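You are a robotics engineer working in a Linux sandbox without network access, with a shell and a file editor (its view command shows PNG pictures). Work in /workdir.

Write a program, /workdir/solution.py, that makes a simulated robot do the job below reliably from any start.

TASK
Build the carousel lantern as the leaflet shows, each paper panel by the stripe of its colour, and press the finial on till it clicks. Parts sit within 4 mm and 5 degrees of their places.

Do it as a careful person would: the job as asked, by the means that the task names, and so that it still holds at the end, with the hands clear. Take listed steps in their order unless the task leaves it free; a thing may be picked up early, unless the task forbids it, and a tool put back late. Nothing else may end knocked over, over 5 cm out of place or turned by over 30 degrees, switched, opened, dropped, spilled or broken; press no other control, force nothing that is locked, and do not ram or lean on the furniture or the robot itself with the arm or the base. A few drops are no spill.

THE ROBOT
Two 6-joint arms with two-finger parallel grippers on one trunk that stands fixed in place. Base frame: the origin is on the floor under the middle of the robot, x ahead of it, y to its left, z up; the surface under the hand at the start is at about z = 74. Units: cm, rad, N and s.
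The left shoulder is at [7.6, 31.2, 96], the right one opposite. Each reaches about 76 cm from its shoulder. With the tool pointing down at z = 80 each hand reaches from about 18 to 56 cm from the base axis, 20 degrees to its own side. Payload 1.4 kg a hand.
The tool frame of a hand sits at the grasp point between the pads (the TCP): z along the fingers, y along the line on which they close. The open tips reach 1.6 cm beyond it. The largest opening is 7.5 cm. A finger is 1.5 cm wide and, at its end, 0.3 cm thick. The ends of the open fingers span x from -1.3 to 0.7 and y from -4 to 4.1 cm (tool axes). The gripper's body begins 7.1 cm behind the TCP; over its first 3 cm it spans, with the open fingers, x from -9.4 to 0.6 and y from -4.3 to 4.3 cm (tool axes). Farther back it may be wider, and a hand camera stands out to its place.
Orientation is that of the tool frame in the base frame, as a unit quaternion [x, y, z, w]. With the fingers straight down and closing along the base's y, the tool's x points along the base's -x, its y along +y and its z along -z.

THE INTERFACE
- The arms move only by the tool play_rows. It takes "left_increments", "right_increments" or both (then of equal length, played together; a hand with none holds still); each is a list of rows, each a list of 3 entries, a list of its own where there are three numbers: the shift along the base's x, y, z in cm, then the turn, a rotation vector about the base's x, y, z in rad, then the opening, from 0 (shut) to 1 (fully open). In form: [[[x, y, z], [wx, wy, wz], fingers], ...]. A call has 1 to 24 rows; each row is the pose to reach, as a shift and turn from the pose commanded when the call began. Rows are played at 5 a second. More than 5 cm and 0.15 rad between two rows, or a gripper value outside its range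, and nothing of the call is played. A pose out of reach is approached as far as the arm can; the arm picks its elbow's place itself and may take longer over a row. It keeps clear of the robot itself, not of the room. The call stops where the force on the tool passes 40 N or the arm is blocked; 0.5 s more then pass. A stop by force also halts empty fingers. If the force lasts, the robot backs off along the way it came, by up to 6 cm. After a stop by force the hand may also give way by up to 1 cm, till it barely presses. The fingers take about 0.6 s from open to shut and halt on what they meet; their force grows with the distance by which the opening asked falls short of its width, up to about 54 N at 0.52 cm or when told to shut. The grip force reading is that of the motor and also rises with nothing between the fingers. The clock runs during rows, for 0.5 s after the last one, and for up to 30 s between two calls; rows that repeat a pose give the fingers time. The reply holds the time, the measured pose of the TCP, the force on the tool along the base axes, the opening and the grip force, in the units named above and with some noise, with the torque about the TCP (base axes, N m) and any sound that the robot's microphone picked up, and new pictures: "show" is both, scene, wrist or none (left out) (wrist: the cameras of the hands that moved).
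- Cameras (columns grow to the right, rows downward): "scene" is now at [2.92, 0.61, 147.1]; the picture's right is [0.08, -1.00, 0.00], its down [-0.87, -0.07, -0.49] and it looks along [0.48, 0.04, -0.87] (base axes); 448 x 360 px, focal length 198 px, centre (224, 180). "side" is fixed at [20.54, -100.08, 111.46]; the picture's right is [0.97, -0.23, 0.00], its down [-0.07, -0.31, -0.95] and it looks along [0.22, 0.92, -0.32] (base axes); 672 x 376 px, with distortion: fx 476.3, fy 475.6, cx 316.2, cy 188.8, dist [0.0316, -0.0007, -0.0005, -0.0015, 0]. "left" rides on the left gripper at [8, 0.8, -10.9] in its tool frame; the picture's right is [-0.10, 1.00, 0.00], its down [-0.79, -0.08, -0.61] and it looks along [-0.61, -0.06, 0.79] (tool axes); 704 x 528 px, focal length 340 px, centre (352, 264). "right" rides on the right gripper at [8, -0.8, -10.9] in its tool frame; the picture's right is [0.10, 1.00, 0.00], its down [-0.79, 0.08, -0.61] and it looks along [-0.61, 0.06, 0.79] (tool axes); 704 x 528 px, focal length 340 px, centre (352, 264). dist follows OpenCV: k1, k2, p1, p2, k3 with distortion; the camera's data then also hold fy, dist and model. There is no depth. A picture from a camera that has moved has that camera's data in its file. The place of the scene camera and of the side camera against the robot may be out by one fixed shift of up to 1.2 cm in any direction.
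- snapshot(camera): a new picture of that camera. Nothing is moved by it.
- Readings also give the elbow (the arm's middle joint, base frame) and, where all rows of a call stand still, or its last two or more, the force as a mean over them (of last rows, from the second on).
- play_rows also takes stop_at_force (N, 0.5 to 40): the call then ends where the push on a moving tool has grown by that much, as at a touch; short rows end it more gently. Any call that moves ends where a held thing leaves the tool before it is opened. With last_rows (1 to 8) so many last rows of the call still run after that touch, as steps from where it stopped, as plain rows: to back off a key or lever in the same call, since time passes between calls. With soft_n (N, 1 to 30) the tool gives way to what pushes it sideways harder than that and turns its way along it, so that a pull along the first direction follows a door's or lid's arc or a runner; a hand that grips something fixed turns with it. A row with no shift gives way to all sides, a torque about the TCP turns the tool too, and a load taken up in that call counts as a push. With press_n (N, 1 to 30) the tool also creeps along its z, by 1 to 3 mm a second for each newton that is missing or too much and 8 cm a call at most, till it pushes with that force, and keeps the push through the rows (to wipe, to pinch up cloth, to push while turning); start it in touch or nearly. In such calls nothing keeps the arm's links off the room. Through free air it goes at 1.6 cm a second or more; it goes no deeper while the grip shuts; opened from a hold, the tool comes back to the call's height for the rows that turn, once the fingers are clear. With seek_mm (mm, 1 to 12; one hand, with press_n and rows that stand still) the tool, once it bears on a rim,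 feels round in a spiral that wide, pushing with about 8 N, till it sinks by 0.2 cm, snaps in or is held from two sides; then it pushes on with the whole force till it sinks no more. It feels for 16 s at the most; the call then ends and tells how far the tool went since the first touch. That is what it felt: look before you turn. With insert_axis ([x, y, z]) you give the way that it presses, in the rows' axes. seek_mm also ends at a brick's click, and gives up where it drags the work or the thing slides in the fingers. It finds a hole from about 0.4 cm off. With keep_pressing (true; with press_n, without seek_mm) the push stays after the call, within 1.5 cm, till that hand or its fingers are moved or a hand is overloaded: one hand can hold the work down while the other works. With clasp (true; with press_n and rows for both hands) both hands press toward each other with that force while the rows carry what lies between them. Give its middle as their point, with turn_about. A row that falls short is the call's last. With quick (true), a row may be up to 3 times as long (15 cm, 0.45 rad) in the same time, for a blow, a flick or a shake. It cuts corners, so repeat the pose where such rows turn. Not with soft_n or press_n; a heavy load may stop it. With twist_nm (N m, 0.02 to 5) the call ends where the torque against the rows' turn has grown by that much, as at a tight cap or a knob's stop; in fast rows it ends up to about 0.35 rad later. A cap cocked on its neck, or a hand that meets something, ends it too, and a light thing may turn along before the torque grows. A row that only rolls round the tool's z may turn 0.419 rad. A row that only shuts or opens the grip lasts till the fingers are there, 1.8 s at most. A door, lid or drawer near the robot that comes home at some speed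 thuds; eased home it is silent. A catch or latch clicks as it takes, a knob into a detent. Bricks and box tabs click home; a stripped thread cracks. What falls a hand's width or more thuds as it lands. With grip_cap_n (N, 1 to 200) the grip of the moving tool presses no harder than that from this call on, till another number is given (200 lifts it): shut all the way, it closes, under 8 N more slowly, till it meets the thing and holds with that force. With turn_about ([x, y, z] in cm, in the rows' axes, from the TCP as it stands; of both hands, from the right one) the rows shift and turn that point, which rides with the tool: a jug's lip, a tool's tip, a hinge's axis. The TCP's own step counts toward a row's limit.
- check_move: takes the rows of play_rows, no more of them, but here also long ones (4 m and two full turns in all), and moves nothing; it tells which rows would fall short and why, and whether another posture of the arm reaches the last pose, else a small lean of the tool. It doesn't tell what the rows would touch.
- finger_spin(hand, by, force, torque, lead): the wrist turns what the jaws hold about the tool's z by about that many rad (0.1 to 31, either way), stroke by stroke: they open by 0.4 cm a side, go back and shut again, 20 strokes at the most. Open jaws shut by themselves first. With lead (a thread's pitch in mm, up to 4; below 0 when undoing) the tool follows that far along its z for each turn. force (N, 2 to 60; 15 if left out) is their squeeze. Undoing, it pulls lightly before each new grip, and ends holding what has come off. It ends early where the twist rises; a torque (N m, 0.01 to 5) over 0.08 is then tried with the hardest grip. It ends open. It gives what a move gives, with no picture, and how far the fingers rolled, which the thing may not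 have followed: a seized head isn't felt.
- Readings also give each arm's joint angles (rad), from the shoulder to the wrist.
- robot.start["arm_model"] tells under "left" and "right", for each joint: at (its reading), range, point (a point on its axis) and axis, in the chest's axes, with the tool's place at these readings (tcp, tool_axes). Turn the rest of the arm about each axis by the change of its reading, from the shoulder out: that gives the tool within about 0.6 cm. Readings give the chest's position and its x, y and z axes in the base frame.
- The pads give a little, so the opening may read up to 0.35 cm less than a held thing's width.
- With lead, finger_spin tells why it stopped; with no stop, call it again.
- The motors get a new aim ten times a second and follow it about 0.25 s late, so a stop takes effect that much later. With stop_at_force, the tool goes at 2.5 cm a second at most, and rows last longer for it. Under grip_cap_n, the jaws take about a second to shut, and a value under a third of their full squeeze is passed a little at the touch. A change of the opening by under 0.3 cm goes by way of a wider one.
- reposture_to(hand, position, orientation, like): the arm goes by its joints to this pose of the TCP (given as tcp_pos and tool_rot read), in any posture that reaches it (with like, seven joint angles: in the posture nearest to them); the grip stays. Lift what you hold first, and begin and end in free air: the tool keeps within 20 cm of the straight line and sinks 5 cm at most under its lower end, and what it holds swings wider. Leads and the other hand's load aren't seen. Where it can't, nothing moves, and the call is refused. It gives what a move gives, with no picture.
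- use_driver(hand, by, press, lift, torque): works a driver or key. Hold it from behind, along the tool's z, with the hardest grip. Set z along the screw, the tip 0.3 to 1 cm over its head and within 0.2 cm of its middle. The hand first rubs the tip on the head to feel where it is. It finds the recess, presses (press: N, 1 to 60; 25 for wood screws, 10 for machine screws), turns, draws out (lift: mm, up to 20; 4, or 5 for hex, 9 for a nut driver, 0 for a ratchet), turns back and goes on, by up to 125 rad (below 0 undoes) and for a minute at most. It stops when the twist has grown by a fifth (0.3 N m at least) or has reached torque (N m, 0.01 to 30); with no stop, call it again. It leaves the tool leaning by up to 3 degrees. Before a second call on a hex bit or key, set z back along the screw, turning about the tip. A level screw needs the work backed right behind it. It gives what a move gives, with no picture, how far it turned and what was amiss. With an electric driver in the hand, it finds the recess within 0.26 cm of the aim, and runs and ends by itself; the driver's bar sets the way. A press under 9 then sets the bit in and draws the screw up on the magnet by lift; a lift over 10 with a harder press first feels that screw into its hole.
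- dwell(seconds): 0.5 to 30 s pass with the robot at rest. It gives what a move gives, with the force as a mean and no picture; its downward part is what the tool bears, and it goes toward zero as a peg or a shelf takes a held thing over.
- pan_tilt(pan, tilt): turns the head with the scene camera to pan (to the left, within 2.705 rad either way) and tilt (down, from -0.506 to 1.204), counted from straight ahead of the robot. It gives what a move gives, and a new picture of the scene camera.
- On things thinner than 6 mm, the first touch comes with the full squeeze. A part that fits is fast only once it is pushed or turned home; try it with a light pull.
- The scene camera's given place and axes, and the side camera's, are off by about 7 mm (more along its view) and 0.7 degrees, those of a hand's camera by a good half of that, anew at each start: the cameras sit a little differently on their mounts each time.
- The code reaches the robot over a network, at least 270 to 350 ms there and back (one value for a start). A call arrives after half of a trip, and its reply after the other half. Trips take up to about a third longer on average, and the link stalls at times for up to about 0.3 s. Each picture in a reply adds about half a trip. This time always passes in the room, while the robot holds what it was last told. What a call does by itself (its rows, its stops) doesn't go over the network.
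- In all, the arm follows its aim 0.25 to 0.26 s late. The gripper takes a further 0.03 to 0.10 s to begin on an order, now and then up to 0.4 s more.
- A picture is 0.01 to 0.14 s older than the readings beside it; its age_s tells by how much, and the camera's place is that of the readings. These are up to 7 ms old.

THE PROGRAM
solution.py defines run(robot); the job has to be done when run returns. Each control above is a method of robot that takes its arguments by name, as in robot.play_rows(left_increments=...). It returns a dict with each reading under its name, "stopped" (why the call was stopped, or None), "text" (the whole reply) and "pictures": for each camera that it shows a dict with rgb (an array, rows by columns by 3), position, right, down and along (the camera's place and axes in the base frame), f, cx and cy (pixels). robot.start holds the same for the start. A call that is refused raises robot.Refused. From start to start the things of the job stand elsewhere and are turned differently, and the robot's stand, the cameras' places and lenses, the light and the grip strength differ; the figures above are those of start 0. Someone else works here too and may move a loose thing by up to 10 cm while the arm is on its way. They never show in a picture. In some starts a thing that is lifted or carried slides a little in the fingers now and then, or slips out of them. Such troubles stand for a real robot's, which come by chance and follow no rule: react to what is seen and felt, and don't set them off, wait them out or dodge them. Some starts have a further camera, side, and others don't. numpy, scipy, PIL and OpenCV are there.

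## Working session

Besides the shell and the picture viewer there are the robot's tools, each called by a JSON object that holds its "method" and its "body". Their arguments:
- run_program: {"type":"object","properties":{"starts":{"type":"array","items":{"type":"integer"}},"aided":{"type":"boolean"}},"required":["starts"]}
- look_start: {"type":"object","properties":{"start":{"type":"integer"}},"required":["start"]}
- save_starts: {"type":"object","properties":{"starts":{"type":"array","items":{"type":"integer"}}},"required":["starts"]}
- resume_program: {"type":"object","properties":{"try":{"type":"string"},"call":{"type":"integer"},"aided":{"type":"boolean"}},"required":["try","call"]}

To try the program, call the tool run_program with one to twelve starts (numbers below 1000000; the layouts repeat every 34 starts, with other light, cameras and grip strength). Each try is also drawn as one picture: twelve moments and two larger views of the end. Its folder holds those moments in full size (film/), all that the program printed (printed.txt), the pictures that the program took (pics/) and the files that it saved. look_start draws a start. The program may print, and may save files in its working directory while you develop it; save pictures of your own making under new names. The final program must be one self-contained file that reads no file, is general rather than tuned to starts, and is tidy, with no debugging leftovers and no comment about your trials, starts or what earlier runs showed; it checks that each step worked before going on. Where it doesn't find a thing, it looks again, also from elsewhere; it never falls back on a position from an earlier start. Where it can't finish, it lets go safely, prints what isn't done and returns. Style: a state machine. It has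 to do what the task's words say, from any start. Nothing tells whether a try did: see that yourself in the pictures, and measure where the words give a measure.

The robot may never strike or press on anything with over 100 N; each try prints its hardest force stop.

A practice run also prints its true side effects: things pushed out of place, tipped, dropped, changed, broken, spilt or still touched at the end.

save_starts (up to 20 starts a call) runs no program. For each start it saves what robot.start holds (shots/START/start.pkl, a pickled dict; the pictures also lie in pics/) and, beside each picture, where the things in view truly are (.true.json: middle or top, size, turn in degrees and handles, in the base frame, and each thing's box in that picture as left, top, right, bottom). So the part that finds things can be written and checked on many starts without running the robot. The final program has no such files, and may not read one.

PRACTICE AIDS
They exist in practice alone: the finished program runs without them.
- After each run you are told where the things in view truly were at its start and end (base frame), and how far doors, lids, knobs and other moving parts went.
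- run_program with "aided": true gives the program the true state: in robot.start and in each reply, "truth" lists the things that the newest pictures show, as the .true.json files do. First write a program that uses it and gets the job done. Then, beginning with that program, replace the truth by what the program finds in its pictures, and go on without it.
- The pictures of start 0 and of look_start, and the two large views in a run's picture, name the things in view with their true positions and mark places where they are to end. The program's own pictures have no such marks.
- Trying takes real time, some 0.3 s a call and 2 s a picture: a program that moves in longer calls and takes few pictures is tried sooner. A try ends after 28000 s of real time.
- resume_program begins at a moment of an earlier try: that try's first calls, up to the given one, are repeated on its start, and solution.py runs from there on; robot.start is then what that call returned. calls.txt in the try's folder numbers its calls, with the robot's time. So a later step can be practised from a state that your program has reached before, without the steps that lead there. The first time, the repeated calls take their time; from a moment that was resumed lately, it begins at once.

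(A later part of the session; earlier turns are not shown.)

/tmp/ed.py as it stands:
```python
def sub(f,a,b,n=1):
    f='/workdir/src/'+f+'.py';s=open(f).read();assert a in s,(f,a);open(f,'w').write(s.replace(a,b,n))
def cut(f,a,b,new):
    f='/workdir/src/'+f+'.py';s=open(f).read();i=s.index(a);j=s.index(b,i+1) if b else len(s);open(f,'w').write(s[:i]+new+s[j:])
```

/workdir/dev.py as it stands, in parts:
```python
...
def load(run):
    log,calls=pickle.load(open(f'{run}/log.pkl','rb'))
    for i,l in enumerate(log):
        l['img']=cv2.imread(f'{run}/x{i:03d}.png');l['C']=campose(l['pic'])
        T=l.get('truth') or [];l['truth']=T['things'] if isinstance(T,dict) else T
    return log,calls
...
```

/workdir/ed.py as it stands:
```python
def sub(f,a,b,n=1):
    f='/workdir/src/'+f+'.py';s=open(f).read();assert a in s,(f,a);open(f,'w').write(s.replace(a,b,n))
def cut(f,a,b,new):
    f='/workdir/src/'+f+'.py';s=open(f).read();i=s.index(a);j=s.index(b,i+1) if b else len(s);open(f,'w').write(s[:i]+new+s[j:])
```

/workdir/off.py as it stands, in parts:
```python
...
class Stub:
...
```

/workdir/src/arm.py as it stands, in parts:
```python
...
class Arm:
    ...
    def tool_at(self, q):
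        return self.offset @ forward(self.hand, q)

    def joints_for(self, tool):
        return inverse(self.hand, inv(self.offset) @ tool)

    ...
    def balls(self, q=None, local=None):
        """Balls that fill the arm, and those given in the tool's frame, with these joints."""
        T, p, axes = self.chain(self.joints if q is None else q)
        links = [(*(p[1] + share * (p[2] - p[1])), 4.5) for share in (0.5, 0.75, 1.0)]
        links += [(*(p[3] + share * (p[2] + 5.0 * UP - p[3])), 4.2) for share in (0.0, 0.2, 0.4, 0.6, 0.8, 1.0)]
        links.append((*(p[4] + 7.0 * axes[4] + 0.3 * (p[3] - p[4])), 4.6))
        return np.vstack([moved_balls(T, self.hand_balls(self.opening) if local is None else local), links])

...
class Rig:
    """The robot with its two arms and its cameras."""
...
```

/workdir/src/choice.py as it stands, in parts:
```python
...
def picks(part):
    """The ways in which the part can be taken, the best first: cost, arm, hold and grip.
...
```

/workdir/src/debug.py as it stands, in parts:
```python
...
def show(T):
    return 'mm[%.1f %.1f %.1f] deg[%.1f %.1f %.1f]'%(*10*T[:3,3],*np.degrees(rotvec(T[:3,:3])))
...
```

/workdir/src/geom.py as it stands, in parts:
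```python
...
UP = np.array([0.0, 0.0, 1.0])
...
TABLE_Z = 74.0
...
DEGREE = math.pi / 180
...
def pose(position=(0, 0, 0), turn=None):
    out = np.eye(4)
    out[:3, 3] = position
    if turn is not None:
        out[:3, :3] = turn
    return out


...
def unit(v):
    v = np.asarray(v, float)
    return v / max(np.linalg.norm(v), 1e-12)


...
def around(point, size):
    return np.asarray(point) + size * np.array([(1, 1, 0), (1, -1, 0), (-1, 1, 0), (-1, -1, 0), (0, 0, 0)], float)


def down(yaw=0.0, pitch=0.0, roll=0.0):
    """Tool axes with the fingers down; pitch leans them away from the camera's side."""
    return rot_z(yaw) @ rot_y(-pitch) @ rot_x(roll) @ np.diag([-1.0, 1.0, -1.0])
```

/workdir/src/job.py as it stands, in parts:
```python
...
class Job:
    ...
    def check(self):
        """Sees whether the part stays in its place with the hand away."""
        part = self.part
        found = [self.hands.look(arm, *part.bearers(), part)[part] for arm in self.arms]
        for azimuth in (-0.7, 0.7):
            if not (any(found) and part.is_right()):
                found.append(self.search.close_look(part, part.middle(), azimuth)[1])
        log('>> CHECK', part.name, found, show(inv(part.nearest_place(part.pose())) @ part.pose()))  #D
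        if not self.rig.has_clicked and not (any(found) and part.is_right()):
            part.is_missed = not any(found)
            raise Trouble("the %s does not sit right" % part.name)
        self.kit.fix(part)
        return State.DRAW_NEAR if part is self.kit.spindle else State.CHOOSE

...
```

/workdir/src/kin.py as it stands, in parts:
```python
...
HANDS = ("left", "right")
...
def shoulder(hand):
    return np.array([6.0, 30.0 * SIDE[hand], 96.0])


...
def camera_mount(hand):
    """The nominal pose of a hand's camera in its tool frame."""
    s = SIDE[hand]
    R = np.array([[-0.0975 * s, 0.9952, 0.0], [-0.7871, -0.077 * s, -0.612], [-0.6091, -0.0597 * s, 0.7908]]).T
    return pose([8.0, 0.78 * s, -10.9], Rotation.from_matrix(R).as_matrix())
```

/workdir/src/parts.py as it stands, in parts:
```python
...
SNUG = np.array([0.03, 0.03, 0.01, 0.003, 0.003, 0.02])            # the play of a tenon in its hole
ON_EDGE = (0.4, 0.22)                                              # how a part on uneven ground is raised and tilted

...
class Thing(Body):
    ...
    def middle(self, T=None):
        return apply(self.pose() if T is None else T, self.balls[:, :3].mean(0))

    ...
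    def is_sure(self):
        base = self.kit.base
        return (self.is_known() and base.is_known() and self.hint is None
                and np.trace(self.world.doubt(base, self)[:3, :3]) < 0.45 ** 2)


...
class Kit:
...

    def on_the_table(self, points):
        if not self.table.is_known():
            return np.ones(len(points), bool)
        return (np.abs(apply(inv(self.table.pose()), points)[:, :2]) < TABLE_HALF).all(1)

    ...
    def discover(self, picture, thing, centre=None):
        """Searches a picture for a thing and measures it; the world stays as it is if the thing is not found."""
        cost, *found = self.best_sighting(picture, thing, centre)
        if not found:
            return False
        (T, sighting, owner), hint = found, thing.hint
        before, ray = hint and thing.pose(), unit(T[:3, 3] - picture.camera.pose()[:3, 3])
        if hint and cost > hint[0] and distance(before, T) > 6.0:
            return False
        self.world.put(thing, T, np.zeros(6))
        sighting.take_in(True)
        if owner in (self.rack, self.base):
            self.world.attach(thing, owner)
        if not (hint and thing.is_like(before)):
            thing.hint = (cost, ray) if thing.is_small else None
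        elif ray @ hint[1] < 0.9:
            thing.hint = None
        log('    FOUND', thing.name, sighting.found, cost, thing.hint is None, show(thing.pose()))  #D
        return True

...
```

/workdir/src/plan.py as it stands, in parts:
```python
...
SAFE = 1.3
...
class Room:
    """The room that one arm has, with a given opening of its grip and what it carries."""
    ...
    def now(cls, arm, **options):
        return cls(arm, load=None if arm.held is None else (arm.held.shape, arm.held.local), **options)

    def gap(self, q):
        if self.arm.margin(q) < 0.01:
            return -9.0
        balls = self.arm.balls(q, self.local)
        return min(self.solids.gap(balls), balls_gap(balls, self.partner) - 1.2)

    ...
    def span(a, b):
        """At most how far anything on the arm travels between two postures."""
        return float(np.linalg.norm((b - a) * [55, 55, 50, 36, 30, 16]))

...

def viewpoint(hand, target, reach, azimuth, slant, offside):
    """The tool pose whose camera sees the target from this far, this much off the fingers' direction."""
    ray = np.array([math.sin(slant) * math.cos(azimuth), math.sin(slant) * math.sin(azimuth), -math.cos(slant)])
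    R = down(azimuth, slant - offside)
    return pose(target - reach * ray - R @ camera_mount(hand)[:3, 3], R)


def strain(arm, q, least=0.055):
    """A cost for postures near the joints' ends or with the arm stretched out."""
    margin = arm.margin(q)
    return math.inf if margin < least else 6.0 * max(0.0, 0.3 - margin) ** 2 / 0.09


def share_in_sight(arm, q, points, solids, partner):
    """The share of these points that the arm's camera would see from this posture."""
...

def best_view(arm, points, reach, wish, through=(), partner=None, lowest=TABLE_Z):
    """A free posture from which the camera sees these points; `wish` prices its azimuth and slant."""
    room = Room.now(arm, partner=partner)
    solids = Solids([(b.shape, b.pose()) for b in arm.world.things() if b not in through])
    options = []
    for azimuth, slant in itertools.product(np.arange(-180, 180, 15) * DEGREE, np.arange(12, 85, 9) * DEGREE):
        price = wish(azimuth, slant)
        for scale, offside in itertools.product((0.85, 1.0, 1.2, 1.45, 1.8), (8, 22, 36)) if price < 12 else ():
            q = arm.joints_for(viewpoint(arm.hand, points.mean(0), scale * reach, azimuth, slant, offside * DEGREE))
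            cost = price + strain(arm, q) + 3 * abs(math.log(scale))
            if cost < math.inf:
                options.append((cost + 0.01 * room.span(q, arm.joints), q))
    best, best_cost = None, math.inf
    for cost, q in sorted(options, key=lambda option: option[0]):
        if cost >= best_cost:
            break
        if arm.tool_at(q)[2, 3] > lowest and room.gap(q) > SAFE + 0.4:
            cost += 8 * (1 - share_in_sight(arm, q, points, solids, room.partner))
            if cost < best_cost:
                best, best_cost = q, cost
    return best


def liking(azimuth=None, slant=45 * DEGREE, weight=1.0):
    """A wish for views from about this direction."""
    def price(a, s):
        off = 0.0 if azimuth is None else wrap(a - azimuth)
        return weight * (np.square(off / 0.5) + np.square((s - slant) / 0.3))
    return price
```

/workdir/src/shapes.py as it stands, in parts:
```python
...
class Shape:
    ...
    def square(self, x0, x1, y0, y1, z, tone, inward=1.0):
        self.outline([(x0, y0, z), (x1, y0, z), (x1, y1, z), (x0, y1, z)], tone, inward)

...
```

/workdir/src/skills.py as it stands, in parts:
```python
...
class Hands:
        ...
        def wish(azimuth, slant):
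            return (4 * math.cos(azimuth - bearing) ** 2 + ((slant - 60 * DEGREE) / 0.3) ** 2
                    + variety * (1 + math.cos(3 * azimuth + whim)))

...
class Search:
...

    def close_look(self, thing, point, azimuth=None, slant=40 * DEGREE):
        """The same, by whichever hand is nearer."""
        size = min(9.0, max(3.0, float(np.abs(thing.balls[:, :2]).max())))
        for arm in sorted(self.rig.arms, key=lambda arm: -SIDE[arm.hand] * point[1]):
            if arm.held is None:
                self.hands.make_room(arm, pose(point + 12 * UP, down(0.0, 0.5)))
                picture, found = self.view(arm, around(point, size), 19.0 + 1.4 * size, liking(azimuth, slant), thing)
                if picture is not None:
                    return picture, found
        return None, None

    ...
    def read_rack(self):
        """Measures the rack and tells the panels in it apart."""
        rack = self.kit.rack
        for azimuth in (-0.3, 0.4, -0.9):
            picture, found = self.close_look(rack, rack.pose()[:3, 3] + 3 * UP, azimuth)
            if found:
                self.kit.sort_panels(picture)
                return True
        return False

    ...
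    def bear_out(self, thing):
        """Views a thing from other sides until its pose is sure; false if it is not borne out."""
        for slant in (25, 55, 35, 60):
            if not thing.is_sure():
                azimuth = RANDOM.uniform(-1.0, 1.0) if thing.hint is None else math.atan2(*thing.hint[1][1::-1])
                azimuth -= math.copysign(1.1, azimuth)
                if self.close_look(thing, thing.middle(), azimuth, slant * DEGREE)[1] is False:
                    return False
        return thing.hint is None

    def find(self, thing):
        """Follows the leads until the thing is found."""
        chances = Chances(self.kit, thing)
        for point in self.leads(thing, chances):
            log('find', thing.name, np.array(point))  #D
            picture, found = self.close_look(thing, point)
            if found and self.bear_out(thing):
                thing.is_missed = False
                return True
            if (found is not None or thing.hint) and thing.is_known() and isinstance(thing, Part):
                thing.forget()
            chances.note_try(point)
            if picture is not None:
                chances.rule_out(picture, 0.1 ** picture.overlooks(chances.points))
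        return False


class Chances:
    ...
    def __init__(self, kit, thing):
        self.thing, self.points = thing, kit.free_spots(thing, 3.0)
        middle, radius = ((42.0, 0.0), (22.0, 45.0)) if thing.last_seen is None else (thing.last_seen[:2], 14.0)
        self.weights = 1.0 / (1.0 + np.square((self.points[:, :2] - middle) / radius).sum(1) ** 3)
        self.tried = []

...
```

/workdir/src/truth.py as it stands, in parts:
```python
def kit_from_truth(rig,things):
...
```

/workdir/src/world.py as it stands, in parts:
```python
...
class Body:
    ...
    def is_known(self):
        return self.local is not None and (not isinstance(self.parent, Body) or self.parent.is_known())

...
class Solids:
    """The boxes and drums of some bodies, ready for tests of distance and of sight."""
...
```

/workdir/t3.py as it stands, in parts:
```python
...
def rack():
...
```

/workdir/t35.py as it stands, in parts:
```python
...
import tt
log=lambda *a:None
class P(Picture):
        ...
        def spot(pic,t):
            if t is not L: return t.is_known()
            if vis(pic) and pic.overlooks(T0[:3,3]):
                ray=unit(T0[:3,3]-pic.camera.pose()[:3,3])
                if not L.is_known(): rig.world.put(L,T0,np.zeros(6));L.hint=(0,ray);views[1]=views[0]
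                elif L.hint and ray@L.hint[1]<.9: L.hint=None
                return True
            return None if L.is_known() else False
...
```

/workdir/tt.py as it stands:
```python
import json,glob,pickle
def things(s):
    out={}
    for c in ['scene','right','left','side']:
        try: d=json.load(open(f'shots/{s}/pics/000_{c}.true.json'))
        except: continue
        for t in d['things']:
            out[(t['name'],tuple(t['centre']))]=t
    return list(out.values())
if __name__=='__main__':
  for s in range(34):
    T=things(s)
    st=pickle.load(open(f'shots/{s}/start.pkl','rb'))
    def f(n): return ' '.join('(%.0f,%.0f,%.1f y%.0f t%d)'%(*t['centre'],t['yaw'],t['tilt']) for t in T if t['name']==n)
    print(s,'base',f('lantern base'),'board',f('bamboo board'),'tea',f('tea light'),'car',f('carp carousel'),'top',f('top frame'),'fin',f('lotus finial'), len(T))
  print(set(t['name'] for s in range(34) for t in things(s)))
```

```bash
cd /workdir; export OMP_NUM_THREADS=1 OPENBLAS_NUM_THREADS=1; python - <<'E'
exec(open('/workdir/ed.py').read())
sub('skills','''        middle, radius = ((42.0, 0.0), (22.0, 45.0)) if thing.last_seen is None else (thing.last_seen[:2], 14.0)
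        self.weights = 1.0 / (1.0 + np.square((self.points[:, :2] - middle) / radius).sum(1) ** 3)
''','''        middle, radius = (kit.usual_place(thing), 34.0) if thing.last_seen is None else (thing.last_seen, 14.0)
        reach = cdist(self.points, [shoulder(hand) for hand in HANDS]).min(1)
        self.weights = 1.0 / (1.0 + (cdist(self.points, [middle])[:, 0] / radius) ** 6 + (reach / 74.0) ** 40)
''')
sub('parts','''    def on_the_table(self, points):''','''    def usual_place(self, thing):
        """Where a thing that has not been seen yet is looked for first."""
        board = self.rack if thing in self.lights else self.tray
        is_near_board = isinstance(thing, Part) and board.is_known()
        return (3 * board.pose()[:3, 3] + WORKPLACE) / 4 if is_near_board else WORKPLACE

    def on_the_table(self, points):''')
sub('parts','''ON_EDGE = (0.4, 0.22)  ''','''WORKPLACE = np.array([44.0, 0.0, TABLE_Z])                         # the middle of what the hands reach
ON_EDGE = (0.4, 0.22)  ''')
E
(python t35.py 14 22 24 6 13 &  python t35.py 21 26 33 29 19 27; wait) 2>&1 | grep -v '^ '
```

```text
21 ['[20. 31.] True first 2 all 4 4s', '[60. 42.] True first 6 all 7 5s']
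26 ['[36. 13.] True first 1 all 2 1s', '[71. 28.] True first 1 all 2 2s']
33 ['[66. 24.] True first 4 all 6 7s', '[28. 16.] True first 1 all 2 2s']
14 ['[60. 37.] False first 1 all 17 20s', '[34.  6.] True first 1 all 2 2s']
29 ['[62. 15.] True first 1 all 2 6s', '[39.  2.] True first 1 all 2 4s']
22 ['[30. 19.] True first 1 all 2 2s', '[74. 38.] True first 9 all 10 9s']
19 ['[33. 17.] True first 1 all 2 3s', '[64. 15.] True first 1 all 2 4s']
24 ['[70. 20.] False first 21 all 29 24s', '[46. 37.] True first 1 all 3 4s']
27 ['[32. 40.] True first 1 all 2 5s', '[60. 16.] True first 1 all 2 18s']
6 ['[32. 22.] True first 1 all 2 2s', '[72. 18.] False first 26 all 30 25s']
13 ['[47. 19.] True first 1 all 3 2s', '[66.  4.] True first 9 all 10 5s']
```

```bash
cd /workdir; export OMP_NUM_THREADS=1 OPENBLAS_NUM_THREADS=1; sed -e 's/^log=lambda \*a:None/log=lambda *a:print(*a) if a[0]=="find" else None/' -e 's/            if t is not L: return t.is_known()/            if t is not L: return t.is_known()\n            print("    cam",pic.camera.pose()[:3,3].round(),pic.frames(top).all(),pic.hidden(top,L).mean(),pic.overlooks(T0[:3,3]))/' t35.py > t36.py; python t36.py 24 2>&1 | head -70; python t36.py 14 | head -40
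```

```text
find tea light 1 [62.  24.  76.5]
    cam [50. 36. 98.] True 1.0 True
find tea light 1 [53.  24.  76.5]
    cam [ 57.  37. 101.] True 0.0 True
    cam [50. 14. 93.] True 1.0 True
    cam [50. 14. 94.] True 1.0 True
    cam [50. 14. 94.] True 1.0 True
    cam [50. 14. 94.] True 1.0 True
find tea light 1 [53.  30.  76.5]
    cam [ 55.  36. 104.] True 0.0 True
    cam [50. 14. 93.] True 1.0 True
    cam [50. 14. 94.] True 1.0 True
    cam [50. 14. 94.] True 1.0 True
    cam [50. 14. 94.] True 1.0 True
find tea light 1 [47.  24.  76.5]
    cam [ 47.   7. 106.] True 0.0 True
    cam [52. 37. 97.] True 0.6 True
    cam [52. 37. 97.] True 0.6 True
    cam [52. 37. 97.] True 0.6 True
    cam [52. 37. 97.] True 0.6 True
find tea light 1 [59.  30.  76.5]
    cam [44. 39. 98.] True 1.0 True
find tea light 1 [65.  18.  75.7]
    cam [ 44.  18. 102.] True 1.0 True
find tea light 1 [44.  30.  76.5]
    cam [34. 40. 95.] True 1.0 False
find tea light 1 [68.  24.  75.7]
    cam [ 43.  31. 108.] True 0.6 True
find tea light 1 [59.  21.  76.5]
    cam [ 61.  15. 104.] True 0.2 True
    cam [52. 37. 97.] True 0.6 True
    cam [52. 37. 97.] True 0.6 True
    cam [52. 37. 97.] True 0.6 True
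    cam [52. 37. 97.] True 0.6 True
find tea light 1 [ 65.  -15.   75.7]
    cam [ 50. -24.  91.] True 0.0 False
find tea light 1 [53.  21.  76.5]
    cam [ 56.  26. 104.] False 0.0 True
find tea light 1 [38.  -9.  75.7]
    cam [ 45. -22.  94.] False 0.4 False
find tea light 1 [ 77.  -18.   75.7]
    cam [ 54. -24.  91.] False 0.0 False
find tea light 2 [46.1   37.2   74.925]
    cam [46. 23. 93.] True 0.0 True
    cam [ 34.  25. 104.] True 0.0 True
    cam [26. 26. 90.] True 0.0 True
24 ['[70. 20.] False first 21 all 29 24s', '[46. 37.] True first 1 all 3 4s']
find tea light 1 [59.  36.  76.5]
    cam [49. 18. 95.] True 0.2 True
    cam [45. 28. 97.] True 1.0 True
    cam [40. 37. 94.] True 1.0 True
    cam [45. 28. 97.] True 1.0 True
    cam [40. 37. 94.] True 1.0 True
find tea light 1 [53.  39.  76.5]
    cam [44. 24. 98.] True 0.8 True
find tea light 1 [62.  42.  75.7]
    cam [50. 30. 97.] False 1.0 True
find tea light 1 [59.  30.  76.5]
    cam [48. 27. 97.] True 1.0 True
find tea light 1 [44.  30.  76.5]
    cam [27. 25. 98.] True 1.0 True
find tea light 1 [71.  15.  75.7]
    cam [51. 20. 94.] False 0.8 True
find tea light 1 [53.  45.  76.5]
    cam [ 41.  52. 101.] True 1.0 True
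find tea light 1 [71.   9.  75.7]
    cam [52. 14. 88.] False 0.6 True
find tea light 1 [53.  30.  76.5]
    cam [ 40.  26. 101.] True 1.0 True
find tea light 1 [41.  24.  76.5]
    cam [37.  7. 92.] True 1.0 False
find tea light 1 [71.  21.  75.7]
    cam [51. 41. 94.] False 1.0 True
find tea light 1 [62.  48.  75.7]
    cam [41. 48. 94.] True 1.0 True
find tea light 1 [38.  42.  76.5]
    cam [ 38.  28. 101.] True 1.0 True
find tea light 2 [34.2    5.6   74.925]
    cam [38. 20. 93.] True 0.0 True
    cam [26. 14. 95.] True 0.0 True
14 ['[60. 37.] False first 1 all 17 17s', '[34.  6.] True first 1 all 2 2s']
```

```bash
cd /workdir; export OMP_NUM_THREADS=1 OPENBLAS_NUM_THREADS=1; python - <<'E'
exec(open('/workdir/ed.py').read())
sub('plan','cost += 8 * (1 - share_in_sight','cost += 12 * (1 - share_in_sight')
sub('plan','''        return weight * (np.square(off / 0.5) + np.square((s - slant) / 0.3))
    return price
''','''        return weight * (np.square(off / 0.5) + np.square((s - slant) / 0.3))
    return price


def unlike(rays, slant=35 * DEGREE):
    """A wish for a view that is not along any of these rays."""
    def price(a, s):
        return np.square((s - slant) / 0.5) + sum(6.0 * math.exp(8.0 * (ray @ ray_of(a, s) - 1.0)) for ray in rays)
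    return price
''')
sub('plan','''def viewpoint(hand, target, reach, azimuth, slant, offside):
    """The tool pose whose camera sees the target from this far, this much off the fingers' direction."""
    ray = np.array([math.sin(slant) * math.cos(azimuth), math.sin(slant) * math.sin(azimuth), -math.cos(slant)])
    R = down(azimuth, slant - offside)
    return pose(target - reach * ray - R @ camera_mount(hand)[:3, 3], R)
''','''def ray_of(azimuth, slant):
    return np.array([math.sin(slant) * math.cos(azimuth), math.sin(slant) * math.sin(azimuth), -math.cos(slant)])


def viewpoint(hand, target, reach, azimuth, slant, offside):
    """The tool pose whose camera sees the target from this far, this much off the fingers' direction."""
    R = down(azimuth, slant - offside)
    return pose(target - reach * ray_of(azimuth, slant) - R @ camera_mount(hand)[:3, 3], R)
''')
sub('skills','''    def close_look(self, thing, point, azimuth=None, slant=40 * DEGREE):''','''    def close_look(self, thing, point, wish):''')
sub('skills','''19.0 + 1.4 * size, liking(azimuth, slant), thing)''','''19.0 + 1.4 * size, wish, thing)''')
sub('skills','''self.close_look(rack, rack.pose()[:3, 3] + 3 * UP, azimuth)''','''self.close_look(rack, rack.pose()[:3, 3] + 3 * UP, liking(azimuth, 40 * DEGREE))''')
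cut('skills','''        for slant in (25, 55, 35, 60):''','''        return thing.hint is None''','''        rays = [] if thing.hint is None else [thing.hint[1]]
        for slant in (30, 50, 35, 55):
            if not thing.is_sure():
                picture, found = self.close_look(thing, thing.middle(), unlike(rays, slant * DEGREE))
                if found is False:
                    return False
                rays += [] if picture is None else [unit(thing.middle() - picture.camera.pose()[:3, 3])]
''')
sub('skills','''picture, found = self.close_look(thing, point)''','''picture, found = self.close_look(thing, point, unlike([]))''')
sub('job','''self.search.close_look(part, part.middle(), azimuth)[1]''','''self.search.close_look(part, part.middle(), liking(azimuth, 40 * DEGREE))[1]''')
sub('parts','ray @ hint[1] < 0.9:','ray @ hint[1] < 0.94:')
E
sed -i 's/ray@L.hint\[1\]<.9:/ray@L.hint[1]<.94:/' t35.py t36.py
(python t35.py 14 22 24 6 13 &  python t35.py 21 26 33 29 19 27; wait) 2>&1 | grep -v '^ '
```

```text
21 ['[20. 31.] True first 2 all 3 4s', '[60. 42.] True first 1 all 2 4s']
26 ['[36. 13.] True first 1 all 2 2s', '[71. 28.] True first 1 all 2 2s']
33 ['[66. 24.] True first 5 all 6 9s', '[28. 16.] True first 1 all 2 3s']
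14 ['[60. 37.] False first 1 all 17 22s', '[34.  6.] True first 1 all 2 2s']
22 ['[30. 19.] True first 1 all 2 2s', '[74. 38.] True first 1 all 2 2s']
24 ['[70. 20.] True first 1 all 3 7s', '[46. 37.] True first 1 all 2 5s']
29 ['[62. 15.] True first 1 all 2 9s', '[39.  2.] True first 1 all 2 13s']
6 ['[32. 22.] True first 1 all 2 2s', '[72. 18.] True first 1 all 2 5s']
13 ['[47. 19.] True first 1 all 2 2s', '[66.  4.] True first 1 all 2 4s']
19 ['[33. 17.] True first 1 all 2 3s', '[64. 15.] True first 1 all 2 5s']
27 ['[32. 40.] True first 1 all 3 9s', '[60. 16.] True first 1 all 2 20s']
```

```bash
cd /workdir; export OMP_NUM_THREADS=1 OPENBLAS_NUM_THREADS=1; python t36.py 14 | head -24; python - <<'E'
import tt
for t in tt.things(14):
    if t['name'] in ('tea light','bamboo board') or 'panel' in t['name'] or 'post' in t['name']: print(t['name'],t['centre'],t['yaw'],t['tilt'])
E
ls shots/14/pics; grep -n "^def rack_shape" -A22 src/shapes.py; grep -n "BAR_Y\|PANEL_Y\|BOARD_HALF\|RACK_SLOTS =" src/shapes.py | head
```

```text
find tea light 1 [59.  36.  76.5]
    cam [49. 18. 95.] True 0.2 True
    cam [45. 45. 97.] True 1.0 True
    cam [40.  1. 86.] True 0.8 False
    cam [45. 28. 97.] True 1.0 True
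    cam [24. 46. 93.] True 1.0 True
find tea light 1 [53.  39.  76.5]
    cam [ 50.  52. 100.] True 1.0 True
find tea light 1 [59.  30.  76.5]
    cam [48. 27. 97.] True 1.0 True
find tea light 1 [41.  36.  76.5]
    cam [ 34.  24. 101.] True 1.0 True
find tea light 1 [71.  15.  75.7]
    cam [52. 20. 88.] False 1.0 True
find tea light 1 [53.  33.  76.5]
    cam [ 49.  46. 101.] True 1.0 True
find tea light 1 [47.  48.  75.7]
    cam [ 34.  52. 100.] True 1.0 True
find tea light 1 [41.  30.  76.5]
    cam [38. 27. 99.] True 1.0 True
find tea light 1 [71.   9.  75.7]
    cam [52. 14. 88.] False 0.6 True
find tea light 1 [59.  42.  76.5]
    cam [54. 22. 95.] True 1.0 True
grooved post [38.2, 26.9, 83.0] -94.0 0
grooved post [44.0, 26.5, 83.0] -94.0 0
grooved post [49.8, 26.1, 83.0] -94.0 0
grooved post [55.5, 25.7, 83.0] -94.0 0
green paper panel [39.2, 39.4, 81.2] -94.0 1
red paper panel [45.0, 39.0, 81.2] -94.0 1
blue paper panel [50.8, 38.6, 81.2] -94.0 1
yellow paper panel [56.6, 38.2, 81.2] -94.0 1
tea light [60.6, 36.5, 75.6] 166.0 27
tea light [34.2, 5.6, 74.9] -109.0 0
bamboo board [47.1, 30.3, 75.6] -94.0 0
000_left.json
000_left.png
000_left.true.json
000_right.json
000_right.png
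000_right.true.json
000_scene.json
000_scene.png
000_scene.true.json
000_side.json
000_side.png
000_side.true.json
183:def rack_shape():
184-    s = board_shape()
185-    s.block((SPINDLE_AT[0] - 1.2, SPINDLE_AT[1] - 1.2, 0), (SPINDLE_AT[0] + 1.2, SPINDLE_AT[1] + 1.2, TENON), "bamboo")
186-    s.patch(np.linspace(-11, 11, 6), [-15, -11, -8], [0], "bamboo", 0.5)
187-    s.patch([-11.5], [-3, 2, 7, 12, 15], [0], "bamboo", 0.5)
188-    s.patch([-14], np.linspace(-15, 15, 7), [-0.8], "bamboo", -0.5)
189-    s.patch(np.linspace(-11, 11, 6), [-18], [-0.8], "bamboo", -0.5)
190-    for x, y, side in itertools.product(RACK_SLOTS, (PANEL_Y - 4.5, PANEL_Y + 4.5), (-0.56, 0.56)):
191-        s.block((x + side - 0.25, y - 0.8, 0), (x + side + 0.25, y + 0.8, 2.5), "bamboo")
192-    return s.done()
193-
194-
195-def bar_shape():
196-    s = Shape()
197-    s.block((-10.7, -1.6, 0), (10.7, 1.6, TENON), "bamboo")
198-    return s.done()
199-
200-
201-def tray_shape():
202-    s = board_shape()
203-    for y in (-11.5, -1.5):
204-        s.block((-9, y - 0.5, 0), (9, y + 0.5, 0.9), "bamboo")
205-    s.turned([(0.3, 0), (0.3, PEG_HEIGHT), (0, PEG_HEIGHT)], "bamboo", PEG_AT)
141:RACK_SLOTS = (-8.7, -2.9, 2.9, 8.7)
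144:BASE_HALF, BOARD_HALF, TABLE_HALF = (9.6, 9.6), (12.5, 16.5), (40.0, 60.0)
153:BAR_Y, PANEL_Y = -4.0, 8.5
190:    for x, y, side in itertools.product(RACK_SLOTS, (PANEL_Y - 4.5, PANEL_Y + 4.5), (-0.56, 0.56)):
```

```bash
cd /workdir; export OMP_NUM_THREADS=1 OPENBLAS_NUM_THREADS=1; cat > t37.py <<'E'
exec(open('off.py').read())
import tt
s=14
st=pickle.load(open(f'shots/{s}/start.pkl','rb'))
rig=Rig(Stub(st));kit=kit_from_truth(rig,tt.things(s));L=kit.lights[0]
print(show(L.pose()),L.middle())
arm=rig.arms[0];room=Room.now(arm);pts=around(L.middle()+0.8*UP,1.3)
solids=Solids([(b.shape,b.pose()) for b in arm.world.things() if b is not L])
for az in range(-180,180,15):
    row=''
    for sl in range(12,85,9):
        best=-1
        for scale,off in itertools.product((0.85,1,1.2,1.45,1.8),(8,22,36)):
            q=arm.joints_for(viewpoint('left',L.middle(),scale*23,az*DEGREE,sl*DEGREE,off*DEGREE))
            if strain(arm,q)<math.inf and room.gap(q)>1.7 and arm.tool_at(q)[2,3]>84: best=max(best,share_in_sight(arm,q,pts,solids,room.partner))
        row+='   . ' if best<0 else ' %.1f '%best
    print('%5d'%az,row)
for c,a,h,g in picks(L)[:6]: print(c,a.hand,show(L.pose()@h),(L.pose()@h)[:3,2])
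E
python t37.py
```

```text
mm[601.9 365.3 748.0] deg[1.9 26.9 0.0] [60.611 36.499 75.622]
 -180    .    .    .    .    .    .    .    .    . 
 -165    .    .    .    .    .    .    .    .    . 
 -150    .    .    .    .    .    .    .    .    . 
 -135    .    .    .    .    .    .    .    .    . 
 -120    .    .    .    .    .    .    .    .    . 
 -105    .    .    .    .    .    .    .    .    . 
  -90    .    .    .    .    .    .    .    .    . 
  -75    .    .    .    .    .    .    .    .    . 
  -60    .    .    .    .    .    .    .    .    . 
  -45    .    .    .  0.0  0.0    .    .    .    . 
  -30    .    .  0.0  0.0  0.0  0.0    .    .    . 
  -15    .    .  0.0  0.0  0.0  0.0  0.0    .    . 
    0    .    .  0.0  0.0  0.0  0.0  0.0    .    . 
   15    .    .  0.0  0.0  0.0  0.0    .    .    . 
   30    .    .  0.0  0.0  0.0  0.0    .    .    . 
   45    .    .    .  0.2  0.0  0.2  0.2  0.2    . 
   60    .    .    .  0.6  0.4  0.4  0.4    .    . 
   75    .    .    .    .    .    .    .    .    . 
   90    .    .    .    .    .    .    .    .    . 
  105    .    .    .    .    .    .    .    .    . 
  120    .    .    .    .    .    .    .    .    . 
  135    .    .    .    .    .    .    .    .    . 
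  150    .    .    .    .    .    .    .    .    . 
  165    .    .    .    .    .    .    .    .    . 
```

```bash
cd /workdir; export OMP_NUM_THREADS=1 OPENBLAS_NUM_THREADS=1; python - <<'E'
exec(open('/workdir/ed.py').read())
cut('plan','def viewpoint(','def strain(','''def viewpoint(hand, target, reach, azimuth, slant, offside, swivel):
    """The tool pose whose camera sees the target from this far, this much below and beside the fingers' direction."""
    R = down(azimuth + swivel, slant - offside)
    return pose(target - reach * ray_of(azimuth, slant) - R @ camera_mount(hand)[:3, 3], R)


''')
cut('plan','def best_view(','def liking(','''def views(arm, target, reach, wish, swivels):
    """Postures that turn the camera to a target, each with its cost, the cheapest first."""
    options = []
    for azimuth, slant in itertools.product(np.arange(-180, 180, 15) * DEGREE, np.arange(12, 85, 9) * DEGREE):
        price = wish(azimuth, slant)
        for scale, offside, swivel in itertools.product((0.85, 1.0, 1.2, 1.45, 1.8), (8, 22, 36), swivels * (price < 12)):
            q = arm.joints_for(viewpoint(arm.hand, target, scale * reach, azimuth, slant, offside * DEGREE, swivel))
            cost = price + strain(arm, q) + 3 * abs(math.log(scale)) + 2.0 * abs(swivel)
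            if cost < math.inf:
                options.append((cost + 0.01 * Room.span(q, arm.joints), q))
    return sorted(options, key=lambda option: option[0])


def best_view(arm, points, reach, wish, through=(), partner=None, lowest=TABLE_Z):
    """A free posture from which the camera sees these points; `wish` prices its azimuth and slant."""
    room = Room.now(arm, partner=partner)
    solids = Solids([(b.shape, b.pose()) for b in arm.world.things() if b not in through])
    best, least = None, math.inf
    for swivels in ([0.0], [-0.5, 0.5], [-0.9, 0.9]):
        for cost, q in views(arm, points.mean(0), reach, wish, swivels) if least > 5.0 else ():
            if cost >= least:
                break
            if arm.tool_at(q)[2, 3] > lowest and room.gap(q) > SAFE + 0.4:
                cost += 12 * (1 - share_in_sight(arm, q, points, solids, room.partner))
                if cost < least:
                    best, least = q, cost
    return best


''')
sub('plan','swivels * (price < 12)','swivels * int(price < 12)')
sub('skills','''        size = min(9.0, max(3.0, float(np.abs(thing.balls[:, :2]).max())))
''','''        size = float(np.clip(np.abs(thing.balls[:, :2]).max(), 1.8, 9.0))
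''')
sub('skills','19.0 + 1.4 * size','20.0 + 1.3 * size')
E
(python t35.py 14 22 24 6 13 &  python t35.py 21 26 33 29 19 27; wait) 2>&1 | grep -v '^ '
```

```text
Traceback (most recent call last):
TypeError: 'list' object is not callable
Traceback (most recent call last):
TypeError: 'list' object is not callable
```

```bash
cd /workdir; export OMP_NUM_THREADS=1 OPENBLAS_NUM_THREADS=1; sed -i 's/views/nv/g' t35.py t36.py
(python t35.py 14 22 24 6 13 &  python t35.py 21 26 33 29 19 27; wait) 2>&1 | grep -v '^ '
```

```text
21 ['[20. 31.] True first 3 all 4 6s', '[60. 42.] True first 1 all 2 2s']
14 ['[60. 37.] True first 1 all 2 7s', '[34.  6.] True first 1 all 2 2s']
26 ['[36. 13.] True first 1 all 2 2s', '[71. 28.] True first 1 all 2 2s']
22 ['[30. 19.] True first 1 all 2 2s', '[74. 38.] True first 1 all 2 2s']
33 ['[66. 24.] True first 2 all 3 4s', '[28. 16.] True first 1 all 2 2s']
29 ['[62. 15.] True first 1 all 2 6s', '[39.  2.] True first 1 all 2 8s']
24 ['[70. 20.] True first 2 all 3 21s', '[46. 37.] True first 1 all 2 5s']
19 ['[33. 17.] True first 1 all 2 2s', '[64. 15.] True first 1 all 2 6s']
6 ['[32. 22.] True first 1 all 2 2s', '[72. 18.] True first 1 all 2 4s']
13 ['[47. 19.] True first 1 all 2 2s', '[66.  4.] True first 1 all 2 2s']
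27 ['[32. 40.] True first 1 all 2 7s', '[60. 16.] True first 1 all 2 5s']
```

```bash
cd /workdir; grep -v "PIC\|nudge\|  see \|path\|guess\|  try" runs/014_start0/log.txt | cut -c1-170 | sed -n 1,140p
```

```text
   0 == SURVEY None cpu 1.12
  10     FOUND base 0.89 mm[421.0 -114.6 768.0] deg[0.0 -0.0 -3.9]
  10     FOUND rack 0.82 mm[411.6 193.6 748.0] deg[-0.0 0.0 -0.2]
  10     FOUND leaflet 1.00 mm[619.3 -87.1 738.2] deg[1.0 29.6 -4.0]
  10     FOUND table 0.99 mm[607.0 -124.1 740.0] deg[-0.0 0.0 -0.6]
  10     FOUND tray 0.71 mm[415.2 -426.3 748.0] deg[0.0 0.0 3.0]
  10     FOUND top frame 0.96 mm[478.6 -483.6 757.4] deg[0.1 0.3 13.8]
  38     FOUND carousel 0.86 mm[402.8 -299.5 783.0] deg[-0.6 -0.4 0.1]
  38     FOUND finial 0.94 mm[270.6 -206.5 740.0] deg[-0.0 -0.0 0.6]
  54     FOUND tea light 1 0.96 mm[240.8 236.9 740.0] deg[0.1 0.0 -2.0]
  72   order ['green', 'red', 'blue', 'yellow'] [[0.7 0.  0.  0. ]
 [0.  0.9 0.  0. ]
 [0.  0.  0.5 0. ]
 [0.  0.  0.  0.5]]
  72 == CHOOSE None cpu 23.44
  72 == FIND tea light 1 cpu 23.44
  85 find tea light 2 [41.   1.  75.5]
 113 find tea light 2 [45.  -3.  75.5]
 127 find tea light 2 [37.  -3.  75.5]
 132 find tea light 2 [41.  -7.  75.5]
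 136 find tea light 2 [49.  -7.  75.5]
 141 find tea light 2 [ 45.  -11.   75.5]
 146     FOUND tea light 2 0.92 mm[554.3 218.1 740.4] deg[1.1 15.8 -0.2]
 152     MISS tea light 2 0.05 chi 0 len 99 
 152 find tea light 2 [57.  25.  75.5]
 158     FOUND tea light 2 0.92 mm[551.6 199.1 742.3] deg[1.6 15.5 1.3]
 158 == CHOOSE tea light 1 cpu 54.18
 158 pick tea light 1 1.45 left
 158 == TAKE tea light 1 cpu 56.66
 180 set mm[-0.3 -1.7 1.7] deg[0.0 -0.0 0.1]
 182 grip tea light 1 3.46 26.80
 185 held mm[-1.2 -0.2 1.2] deg[-0.6 -0.3 -0.3]
 185 == BRING tea light 1 cpu 57.61
 185 way 1.06 1.06 1
 208 == FIT tea light 1 cpu 62.48
 211   lined [ 0.1 -0.5 -6. ] [-1.8 -0.2  0.1]
 215   lined [-0.3 -0.9  0.6] [-2.6  0.6  3.5]
 219   lined [-0.9  0.3  0.5] [-2.2  0.7  3.4]
 227 >> FIT plain tea light 1 mm[1.3 0.7 -1.3] deg[2.9 -0.9 -3.1] [0.2 0.5]
 230 == FIT tea light 1 cpu 63.74
 232   lined [-0.6 -1.3  7.1] [ 0.1  0.6 -0.5]
 241   lined [-0.5 -0.4  3.8] [0.2 1.1 0.4]
 248   lined [-0.6 -0.5  1.4] [0.4 1.  0.4]
 253 >> FIT stir tea light 1 mm[0.6 0.7 -1.8] deg[0.2 -1.4 0.3] [0.1 0.4]
 256 == FIT tea light 1 cpu 65.06
 257   lined [-1.6 -1.9  5.8] [-0.5  0.9  0.3]
 260   lined [-1.4 -0.1  0.5] [0.4 0.3 0.1]
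 264   lined [-1.4  0.2  1.4] [ 1.1 -0.2  0.3]
 271 >> FIT plain tea light 1 mm[-0.5 0.7 -1.0] deg[0.0 0.0 0.1] [0.1 0.5]
 274 == FIT tea light 1 cpu 66.44
 275   lined [ 0.3 -1.5  1.4] [-0.1  0.1  0.2]
 281   lined [-0.5 -0.1  0.9] [0.2 0.9 0.2]
 286 >> FIT stir tea light 1 mm[0.9 1.6 -0.8] deg[1.8 -0.9 -0.3] [0.2 0.5]
 289 == FIT tea light 1 cpu 67.52
 291   lined [-0.2  0.3  5. ] [ 1.2  0.8 -0.3]
 296   lined [-0.4 -1.  -0.6] [ 1.4  0.3 -0.7]
 300   lined [-15.4 -15.2 -42.3] [-20.1   3.3  -0.6]
 316 >> FIT plain tea light 1 mm[-5.3 -2.0 40.3] deg[17.3 -1.6 2.7] [0.6 4.6]
 316 == FIT tea light 1 cpu 68.87
 322   lined [ -1.9  -7.2 -31.2] [ 5.2 -0.1  0.4]
 332   lined [ -0.3   0.5 -31.9] [ 5.3 -2.4 -1.8]
 343   lined [  1.    3.6 -30.6] [ 7.  -3.  -2.3]
 359     MISS tea light 1 0.55 chi 947 len 196 
 359 >> FIT stir tea light 1 mm[-13.8 -14.4 34.1] deg[-14.1 4.1 2.5] [2. 4.]
 359 TROUBLE Trouble('the tea light 1 does not go into its place')
 359 == RECOVER tea light 1 cpu 70.16
 359 == BRING tea light 1 cpu 70.17
 359 way inf inf 1
 359 == SET_DOWN tea light 1 cpu 73.22
 367 TROUBLE Trouble('the left arm finds no way')
 367 == RECOVER tea light 1 cpu 73.38
 367 == BRING tea light 1 cpu 73.39
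 367 way inf inf 1
 367 == SET_DOWN tea light 1 cpu 79.00
 367 TROUBLE Trouble('the left arm finds no way')
 367 == RECOVER tea light 1 cpu 79.11
 367 == BRING tea light 1 cpu 79.11
 367 way inf inf 1
 367 == SET_DOWN tea light 1 cpu 81.79
 367 TROUBLE Trouble('the left arm finds no way')
 367 == GIVE_UP tea light 1 cpu 81.90
 367 TROUBLE Trouble('the left arm finds no way')
 367 == PARK tea light 1 cpu 82.01
```

```bash
cd /workdir; cat t25.py; for s in 0 1 2 3 4 5 7 10 12 14 18 23; do grep "== PARK" runs/014_start$s/log.txt | tail -1; done; grep -n "WELL_DEPTH\|^TENON\|POST_HEIGHT\|PANEL_HEIGHT" src/shapes.py | head -8
```

```text
exec(open('off.py').read())
import re
for s in (1,7,10,5):
  p=0
  for l in open(f'runs/014_start{s}/log.txt'):
    if ' PIC ' in l: p=int(l.split()[2])
    if ' way inf' in l:
        pic,B=reload(f'014_{s}',p);fixflags(pic,B);arm=[a for a in pic.world.arms if a.held][0];part=arm.held;pic.locate(part)
        hold=inv(part.local);P=Placing(part,part.next_places())
        g=min(((distance(t@g.pose,hold)+3*angle(t@g.pose,hold),k,g) for k,g in enumerate(part.grips) for t in part.turns),key=lambda o:o[0])[2]
        print(s,p,l.strip(),part.name,arm.hand,'grip at',g.pose[:3,3],'z',g.pose[:3,2],'cost',[round(P.cost(a,g),2) for a in pic.world.arms],'least',P.least_cost())
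        for goal in (pl@t for pl in P.places for t in part.turns):
            tool=goal@hold;qs=[arm.joints_for(T) for T in (tool,backed_off(tool,2.5),shifted(tool,(part.entry+HOVER)*UP))]
            if min(map(arm.margin,qs))>-.1: print('    margin',np.array([arm.margin(q) for q in qs]),'gap',np.array([P.rooms[arm].gap(q) for q in qs]))
 367 == PARK tea light 1 cpu 82.01
1106 == PARK None cpu 138.21
1160 == PARK None cpu 127.62
1252 == PARK None cpu 156.61
1388 == PARK None cpu 154.14
1477 == PARK None cpu 144.49
2246 == PARK None cpu 248.87
2036 == PARK None cpu 207.95
1282 == PARK None cpu 155.26
2373 == PARK None cpu 319.20
1994 == PARK None cpu 305.85
1614 == PARK None cpu 276.93
147:WELL_DEPTH = 0.6
148:POST_HEIGHT = 13.0
149:TENON = 2.0
151:PANEL_HALF, PANEL_HEIGHT = 6.55, 12.8
215:    s.block((-0.9, -0.9, 0), (0.9, 0.9, POST_HEIGHT), "bamboo")
217:        s.line((0.9, 0.25 * side, 0), (0.9, 0.25 * side, POST_HEIGHT), (0, side, 0), "bamboo")
218:        s.line((0.25 * side, -0.9, 0), (0.25 * side, -0.9, POST_HEIGHT), (side, 0, 0), "bamboo")
220:    s.turned([(0.35, POST_HEIGHT), (0.35, POST_HEIGHT + 0.85), (0.13, POST_HEIGHT + 1.3)], "bamboo")
```

```bash
cd /workdir; for s in 1 2 3 4 5 10 12 14 18 23; do grep ">> FIT.*panel" runs/014_start$s/log.txt | cut -c12-120 | sed "s/^/$s/"; done | head -90
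```

```text
1 plain green panel mm[-0.1 -0.6 -6.7] deg[-0.6 1.4 0.4] [ 0.1 12.4]
1 plain red panel mm[0.6 -0.6 -2.5] deg[-0.6 -1.2 -0.0] [ 0.1 12.8]
1 rock red panel mm[-2.8 -0.3 -3.8] deg[-0.3 -0.7 -0.3] [ 0.3 12.7]
2 plain green panel mm[0.6 -0.2 -6.8] deg[-1.4 -1.5 0.1] [ 0.1 12.5]
2 plain red panel mm[0.6 0.3 -2.0] deg[0.7 -1.0 -0.5] [ 0.1 12.9]
2 rock red panel mm[-3.8 0.6 -3.0] deg[0.4 -0.4 -0.8] [ 0.5 12.7]
2 plain red panel mm[1.2 0.4 -4.7] deg[0.6 -1.3 -0.2] [ 0.1 12.6]
2 plain blue panel mm[2.2 -0.6 0.9] deg[-0.6 0.7 -0.7] [ 0.3 13.2]
2 rock blue panel mm[0.7 0.1 -6.0] deg[-1.1 1.2 0.2] [ 0.1 12.5]
2 plain yellow panel mm[0.5 -0.9 -4.5] deg[-1.3 0.4 -0.1] [ 0.1 12.7]
3 plain green panel mm[0.1 0.1 -1.7] deg[-0.5 -1.1 -0.0] [ 0.  12.9]
3 rock green panel mm[-1.6 0.7 -3.7] deg[-0.5 -1.0 0.1] [ 0.2 12.7]
3 plain red panel mm[0.1 -1.5 -7.2] deg[-1.7 -1.9 0.0] [ 0.2 12.5]
3 plain blue panel mm[-0.9 -1.1 -6.2] deg[-1.9 1.4 -0.1] [ 0.1 12.6]
3 plain yellow panel mm[1.0 -0.5 -0.4] deg[-2.0 2.0 -0.1] [ 0.1 13.2]
3 rock yellow panel mm[-1.0 -1.4 -8.4] deg[-1.5 1.7 -0.0] [ 0.2 12.3]
4 plain green panel mm[1.1 -0.4 -3.0] deg[-0.6 -1.1 0.2] [ 0.1 12.8]
4 rock green panel mm[-0.8 -1.2 -5.4] deg[-1.0 -1.0 -0.4] [ 0.2 12.6]
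4 plain red panel mm[0.1 0.0 -0.8] deg[0.3 -0.5 -0.3] [ 0. 13.]
4 rock red panel mm[0.6 0.4 -6.1] deg[0.3 -0.5 0.2] [ 0.1 12.4]
4 plain blue panel mm[-0.3 -0.5 -0.5] deg[-0.3 0.7 -0.0] [ 0.1 13. ]
4 rock blue panel mm[-1.2 -0.6 -5.8] deg[-1.0 0.9 -0.2] [ 0.1 12.5]
4 plain yellow panel mm[-0.0 -1.5 -3.9] deg[-1.4 0.3 -0.3] [ 0.2 12.8]
4 rock yellow panel mm[-1.1 -2.9 -10.1] deg[-2.0 1.3 -0.1] [ 0.3 12.2]
4 plain yellow panel mm[-0.2 -0.8 -3.5] deg[-1.0 0.4 -0.1] [ 0.1 12.8]
4 rock yellow panel mm[-0.9 -1.2 -8.3] deg[-1.6 0.8 0.3] [ 0.2 12.4]
5 plain green panel mm[1.3 0.9 -12.0] deg[0.3 -0.8 -1.7] [ 0.3 11.8]
5 plain red panel mm[0.1 -0.9 -5.3] deg[-0.3 -0.5 -0.5] [ 0.1 12.5]
5 plain blue panel mm[-1.0 -1.6 -7.2] deg[-1.3 0.7 -0.3] [ 0.2 12.4]
5 plain yellow panel mm[-0.7 -1.3 -5.8] deg[-0.7 0.5 -0.1] [ 0.2 12.5]
10 plain green panel mm[1.0 -0.7 1.7] deg[0.3 0.7 0.2] [ 0.1 13.2]
10 rock green panel mm[-1.1 -0.2 -7.6] deg[0.7 1.8 0.1] [ 0.1 12.3]
10 plain red panel mm[-0.5 -0.9 0.0] deg[0.4 0.1 0.0] [ 0.1 13.1]
10 rock red panel mm[-0.1 0.4 -7.5] deg[1.3 0.6 0.4] [ 0.1 12.4]
10 plain blue panel mm[1.3 2.4 -3.9] deg[0.9 -0.9 0.4] [ 0.3 12.7]
10 plain yellow panel mm[0.3 -1.4 -9.0] deg[-1.6 -0.9 -0.2] [ 0.1 12.3]
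12 plain green panel mm[0.6 -1.1 -2.2] deg[-1.2 -0.8 -0.1] [ 0.1 12.9]
12 rock green panel mm[-0.2 -1.3 -9.5] deg[-1.5 -0.9 0.2] [ 0.1 12.2]
12 plain red panel mm[1.7 -1.0 -0.8] deg[-0.5 -1.2 0.3] [ 0.2 13. ]
12 rock red panel mm[-1.4 0.5 -7.0] deg[-0.7 -1.1 0.2] [ 0.2 12.4]
12 plain blue panel mm[-2.7 -0.0 0.1] deg[0.3 0.5 0.3] [ 0.3 13. ]
12 rock blue panel mm[0.7 -0.4 -9.3] deg[-0.5 1.1 -0.1] [ 0.1 12.1]
12 plain yellow panel mm[-0.2 -0.0 -5.2] deg[-0.9 1.1 -0.0] [ 0.  12.6]
12 plain yellow panel mm[0.3 0.3 -0.1] deg[-0.5 0.7 0.6] [ 0.1 13. ]
12 plain yellow panel mm[-0.9 0.0 -4.5] deg[-0.5 0.9 -0.4] [ 0.1 12.6]
12 plain yellow panel mm[0.8 0.3 0.6] deg[-0.4 0.2 -0.1] [ 0.1 13.1]
12 rock yellow panel mm[0.6 0.5 -0.6] deg[-0.5 0.2 -0.1] [ 0.1 13. ]
12 plain yellow panel mm[-0.8 -0.8 -3.0] deg[-0.8 0.6 -0.1] [ 0.1 12.8]
12 stir yellow panel mm[-0.3 0.1 -7.4] deg[-1.2 1.0 -0.2] [ 0.1 12.4]
14 plain green panel mm[0.3 -0.4 -4.5] deg[-1.1 -0.9 -0.1] [ 0.1 12.7]
14 plain red panel mm[0.1 -0.3 -3.0] deg[-0.4 -0.4 -0.2] [ 0.  12.7]
14 rock red panel mm[0.7 -0.4 -6.9] deg[-0.4 -0.8 -0.0] [ 0.1 12.4]
14 plain blue panel mm[0.3 0.1 -0.2] deg[-0.1 1.6 -0.3] [ 0.1 13. ]
14 rock blue panel mm[1.8 2.4 0.3] deg[-0.5 1.6 -0.1] [ 0.3 13.1]
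14 plain blue panel mm[1.1 0.1 0.1] deg[-0.4 0.5 -0.3] [ 0.1 13.1]
14 stir blue panel mm[-1.1 -0.9 -5.3] deg[-0.8 1.3 0.4] [ 0.2 12.6]
14 plain blue panel mm[-0.0 -0.6 -3.3] deg[-0.5 1.2 0.1] [ 0.1 12.7]
14 rock blue panel mm[0.4 -0.1 -8.1] deg[-0.5 1.2 0.0] [ 0.  12.2]
14 plain yellow panel mm[-0.4 -0.2 -4.9] deg[-0.6 1.5 0.2] [ 0.1 12.6]
18 plain green panel mm[-0.3 0.0 -2.0] deg[-0.2 0.8 -0.3] [ 0.1 12.8]
18 rock green panel mm[1.4 -0.4 -7.0] deg[-0.5 0.7 -0.0] [ 0.1 12.4]
18 plain red panel mm[-1.0 0.2 -3.6] deg[-0.7 -0.7 -0.0] [ 0.1 12.7]
18 plain blue panel mm[0.1 -1.1 -6.4] deg[-1.4 0.4 0.3] [ 0.1 12.5]
18 plain yellow panel mm[1.0 1.9 -0.1] deg[0.3 -1.0 -0.1] [ 0.2 13. ]
18 rock yellow panel mm[2.9 1.7 0.7] deg[0.3 -0.4 -0.6] [ 0.4 13.1]
18 plain yellow panel mm[-1.4 -0.6 -6.3] deg[-0.9 1.0 -0.0] [ 0.2 12.5]
18 plain yellow panel mm[-0.7 -0.7 -8.1] deg[-0.7 0.3 0.2] [ 0.1 12.3]
23 plain green panel mm[0.3 -0.5 -4.9] deg[-0.7 -1.1 -0.5] [ 0.1 12.6]
23 plain red panel mm[-0.0 -0.8 -2.5] deg[-1.1 -0.6 -0.0] [ 0.1 12.9]
23 rock red panel mm[-0.1 -1.2 -8.1] deg[-1.7 -1.2 0.0] [ 0.1 12.4]
23 plain blue panel mm[-0.3 -0.0 -5.2] deg[-1.1 1.3 -0.1] [ 0.  12.6]
```

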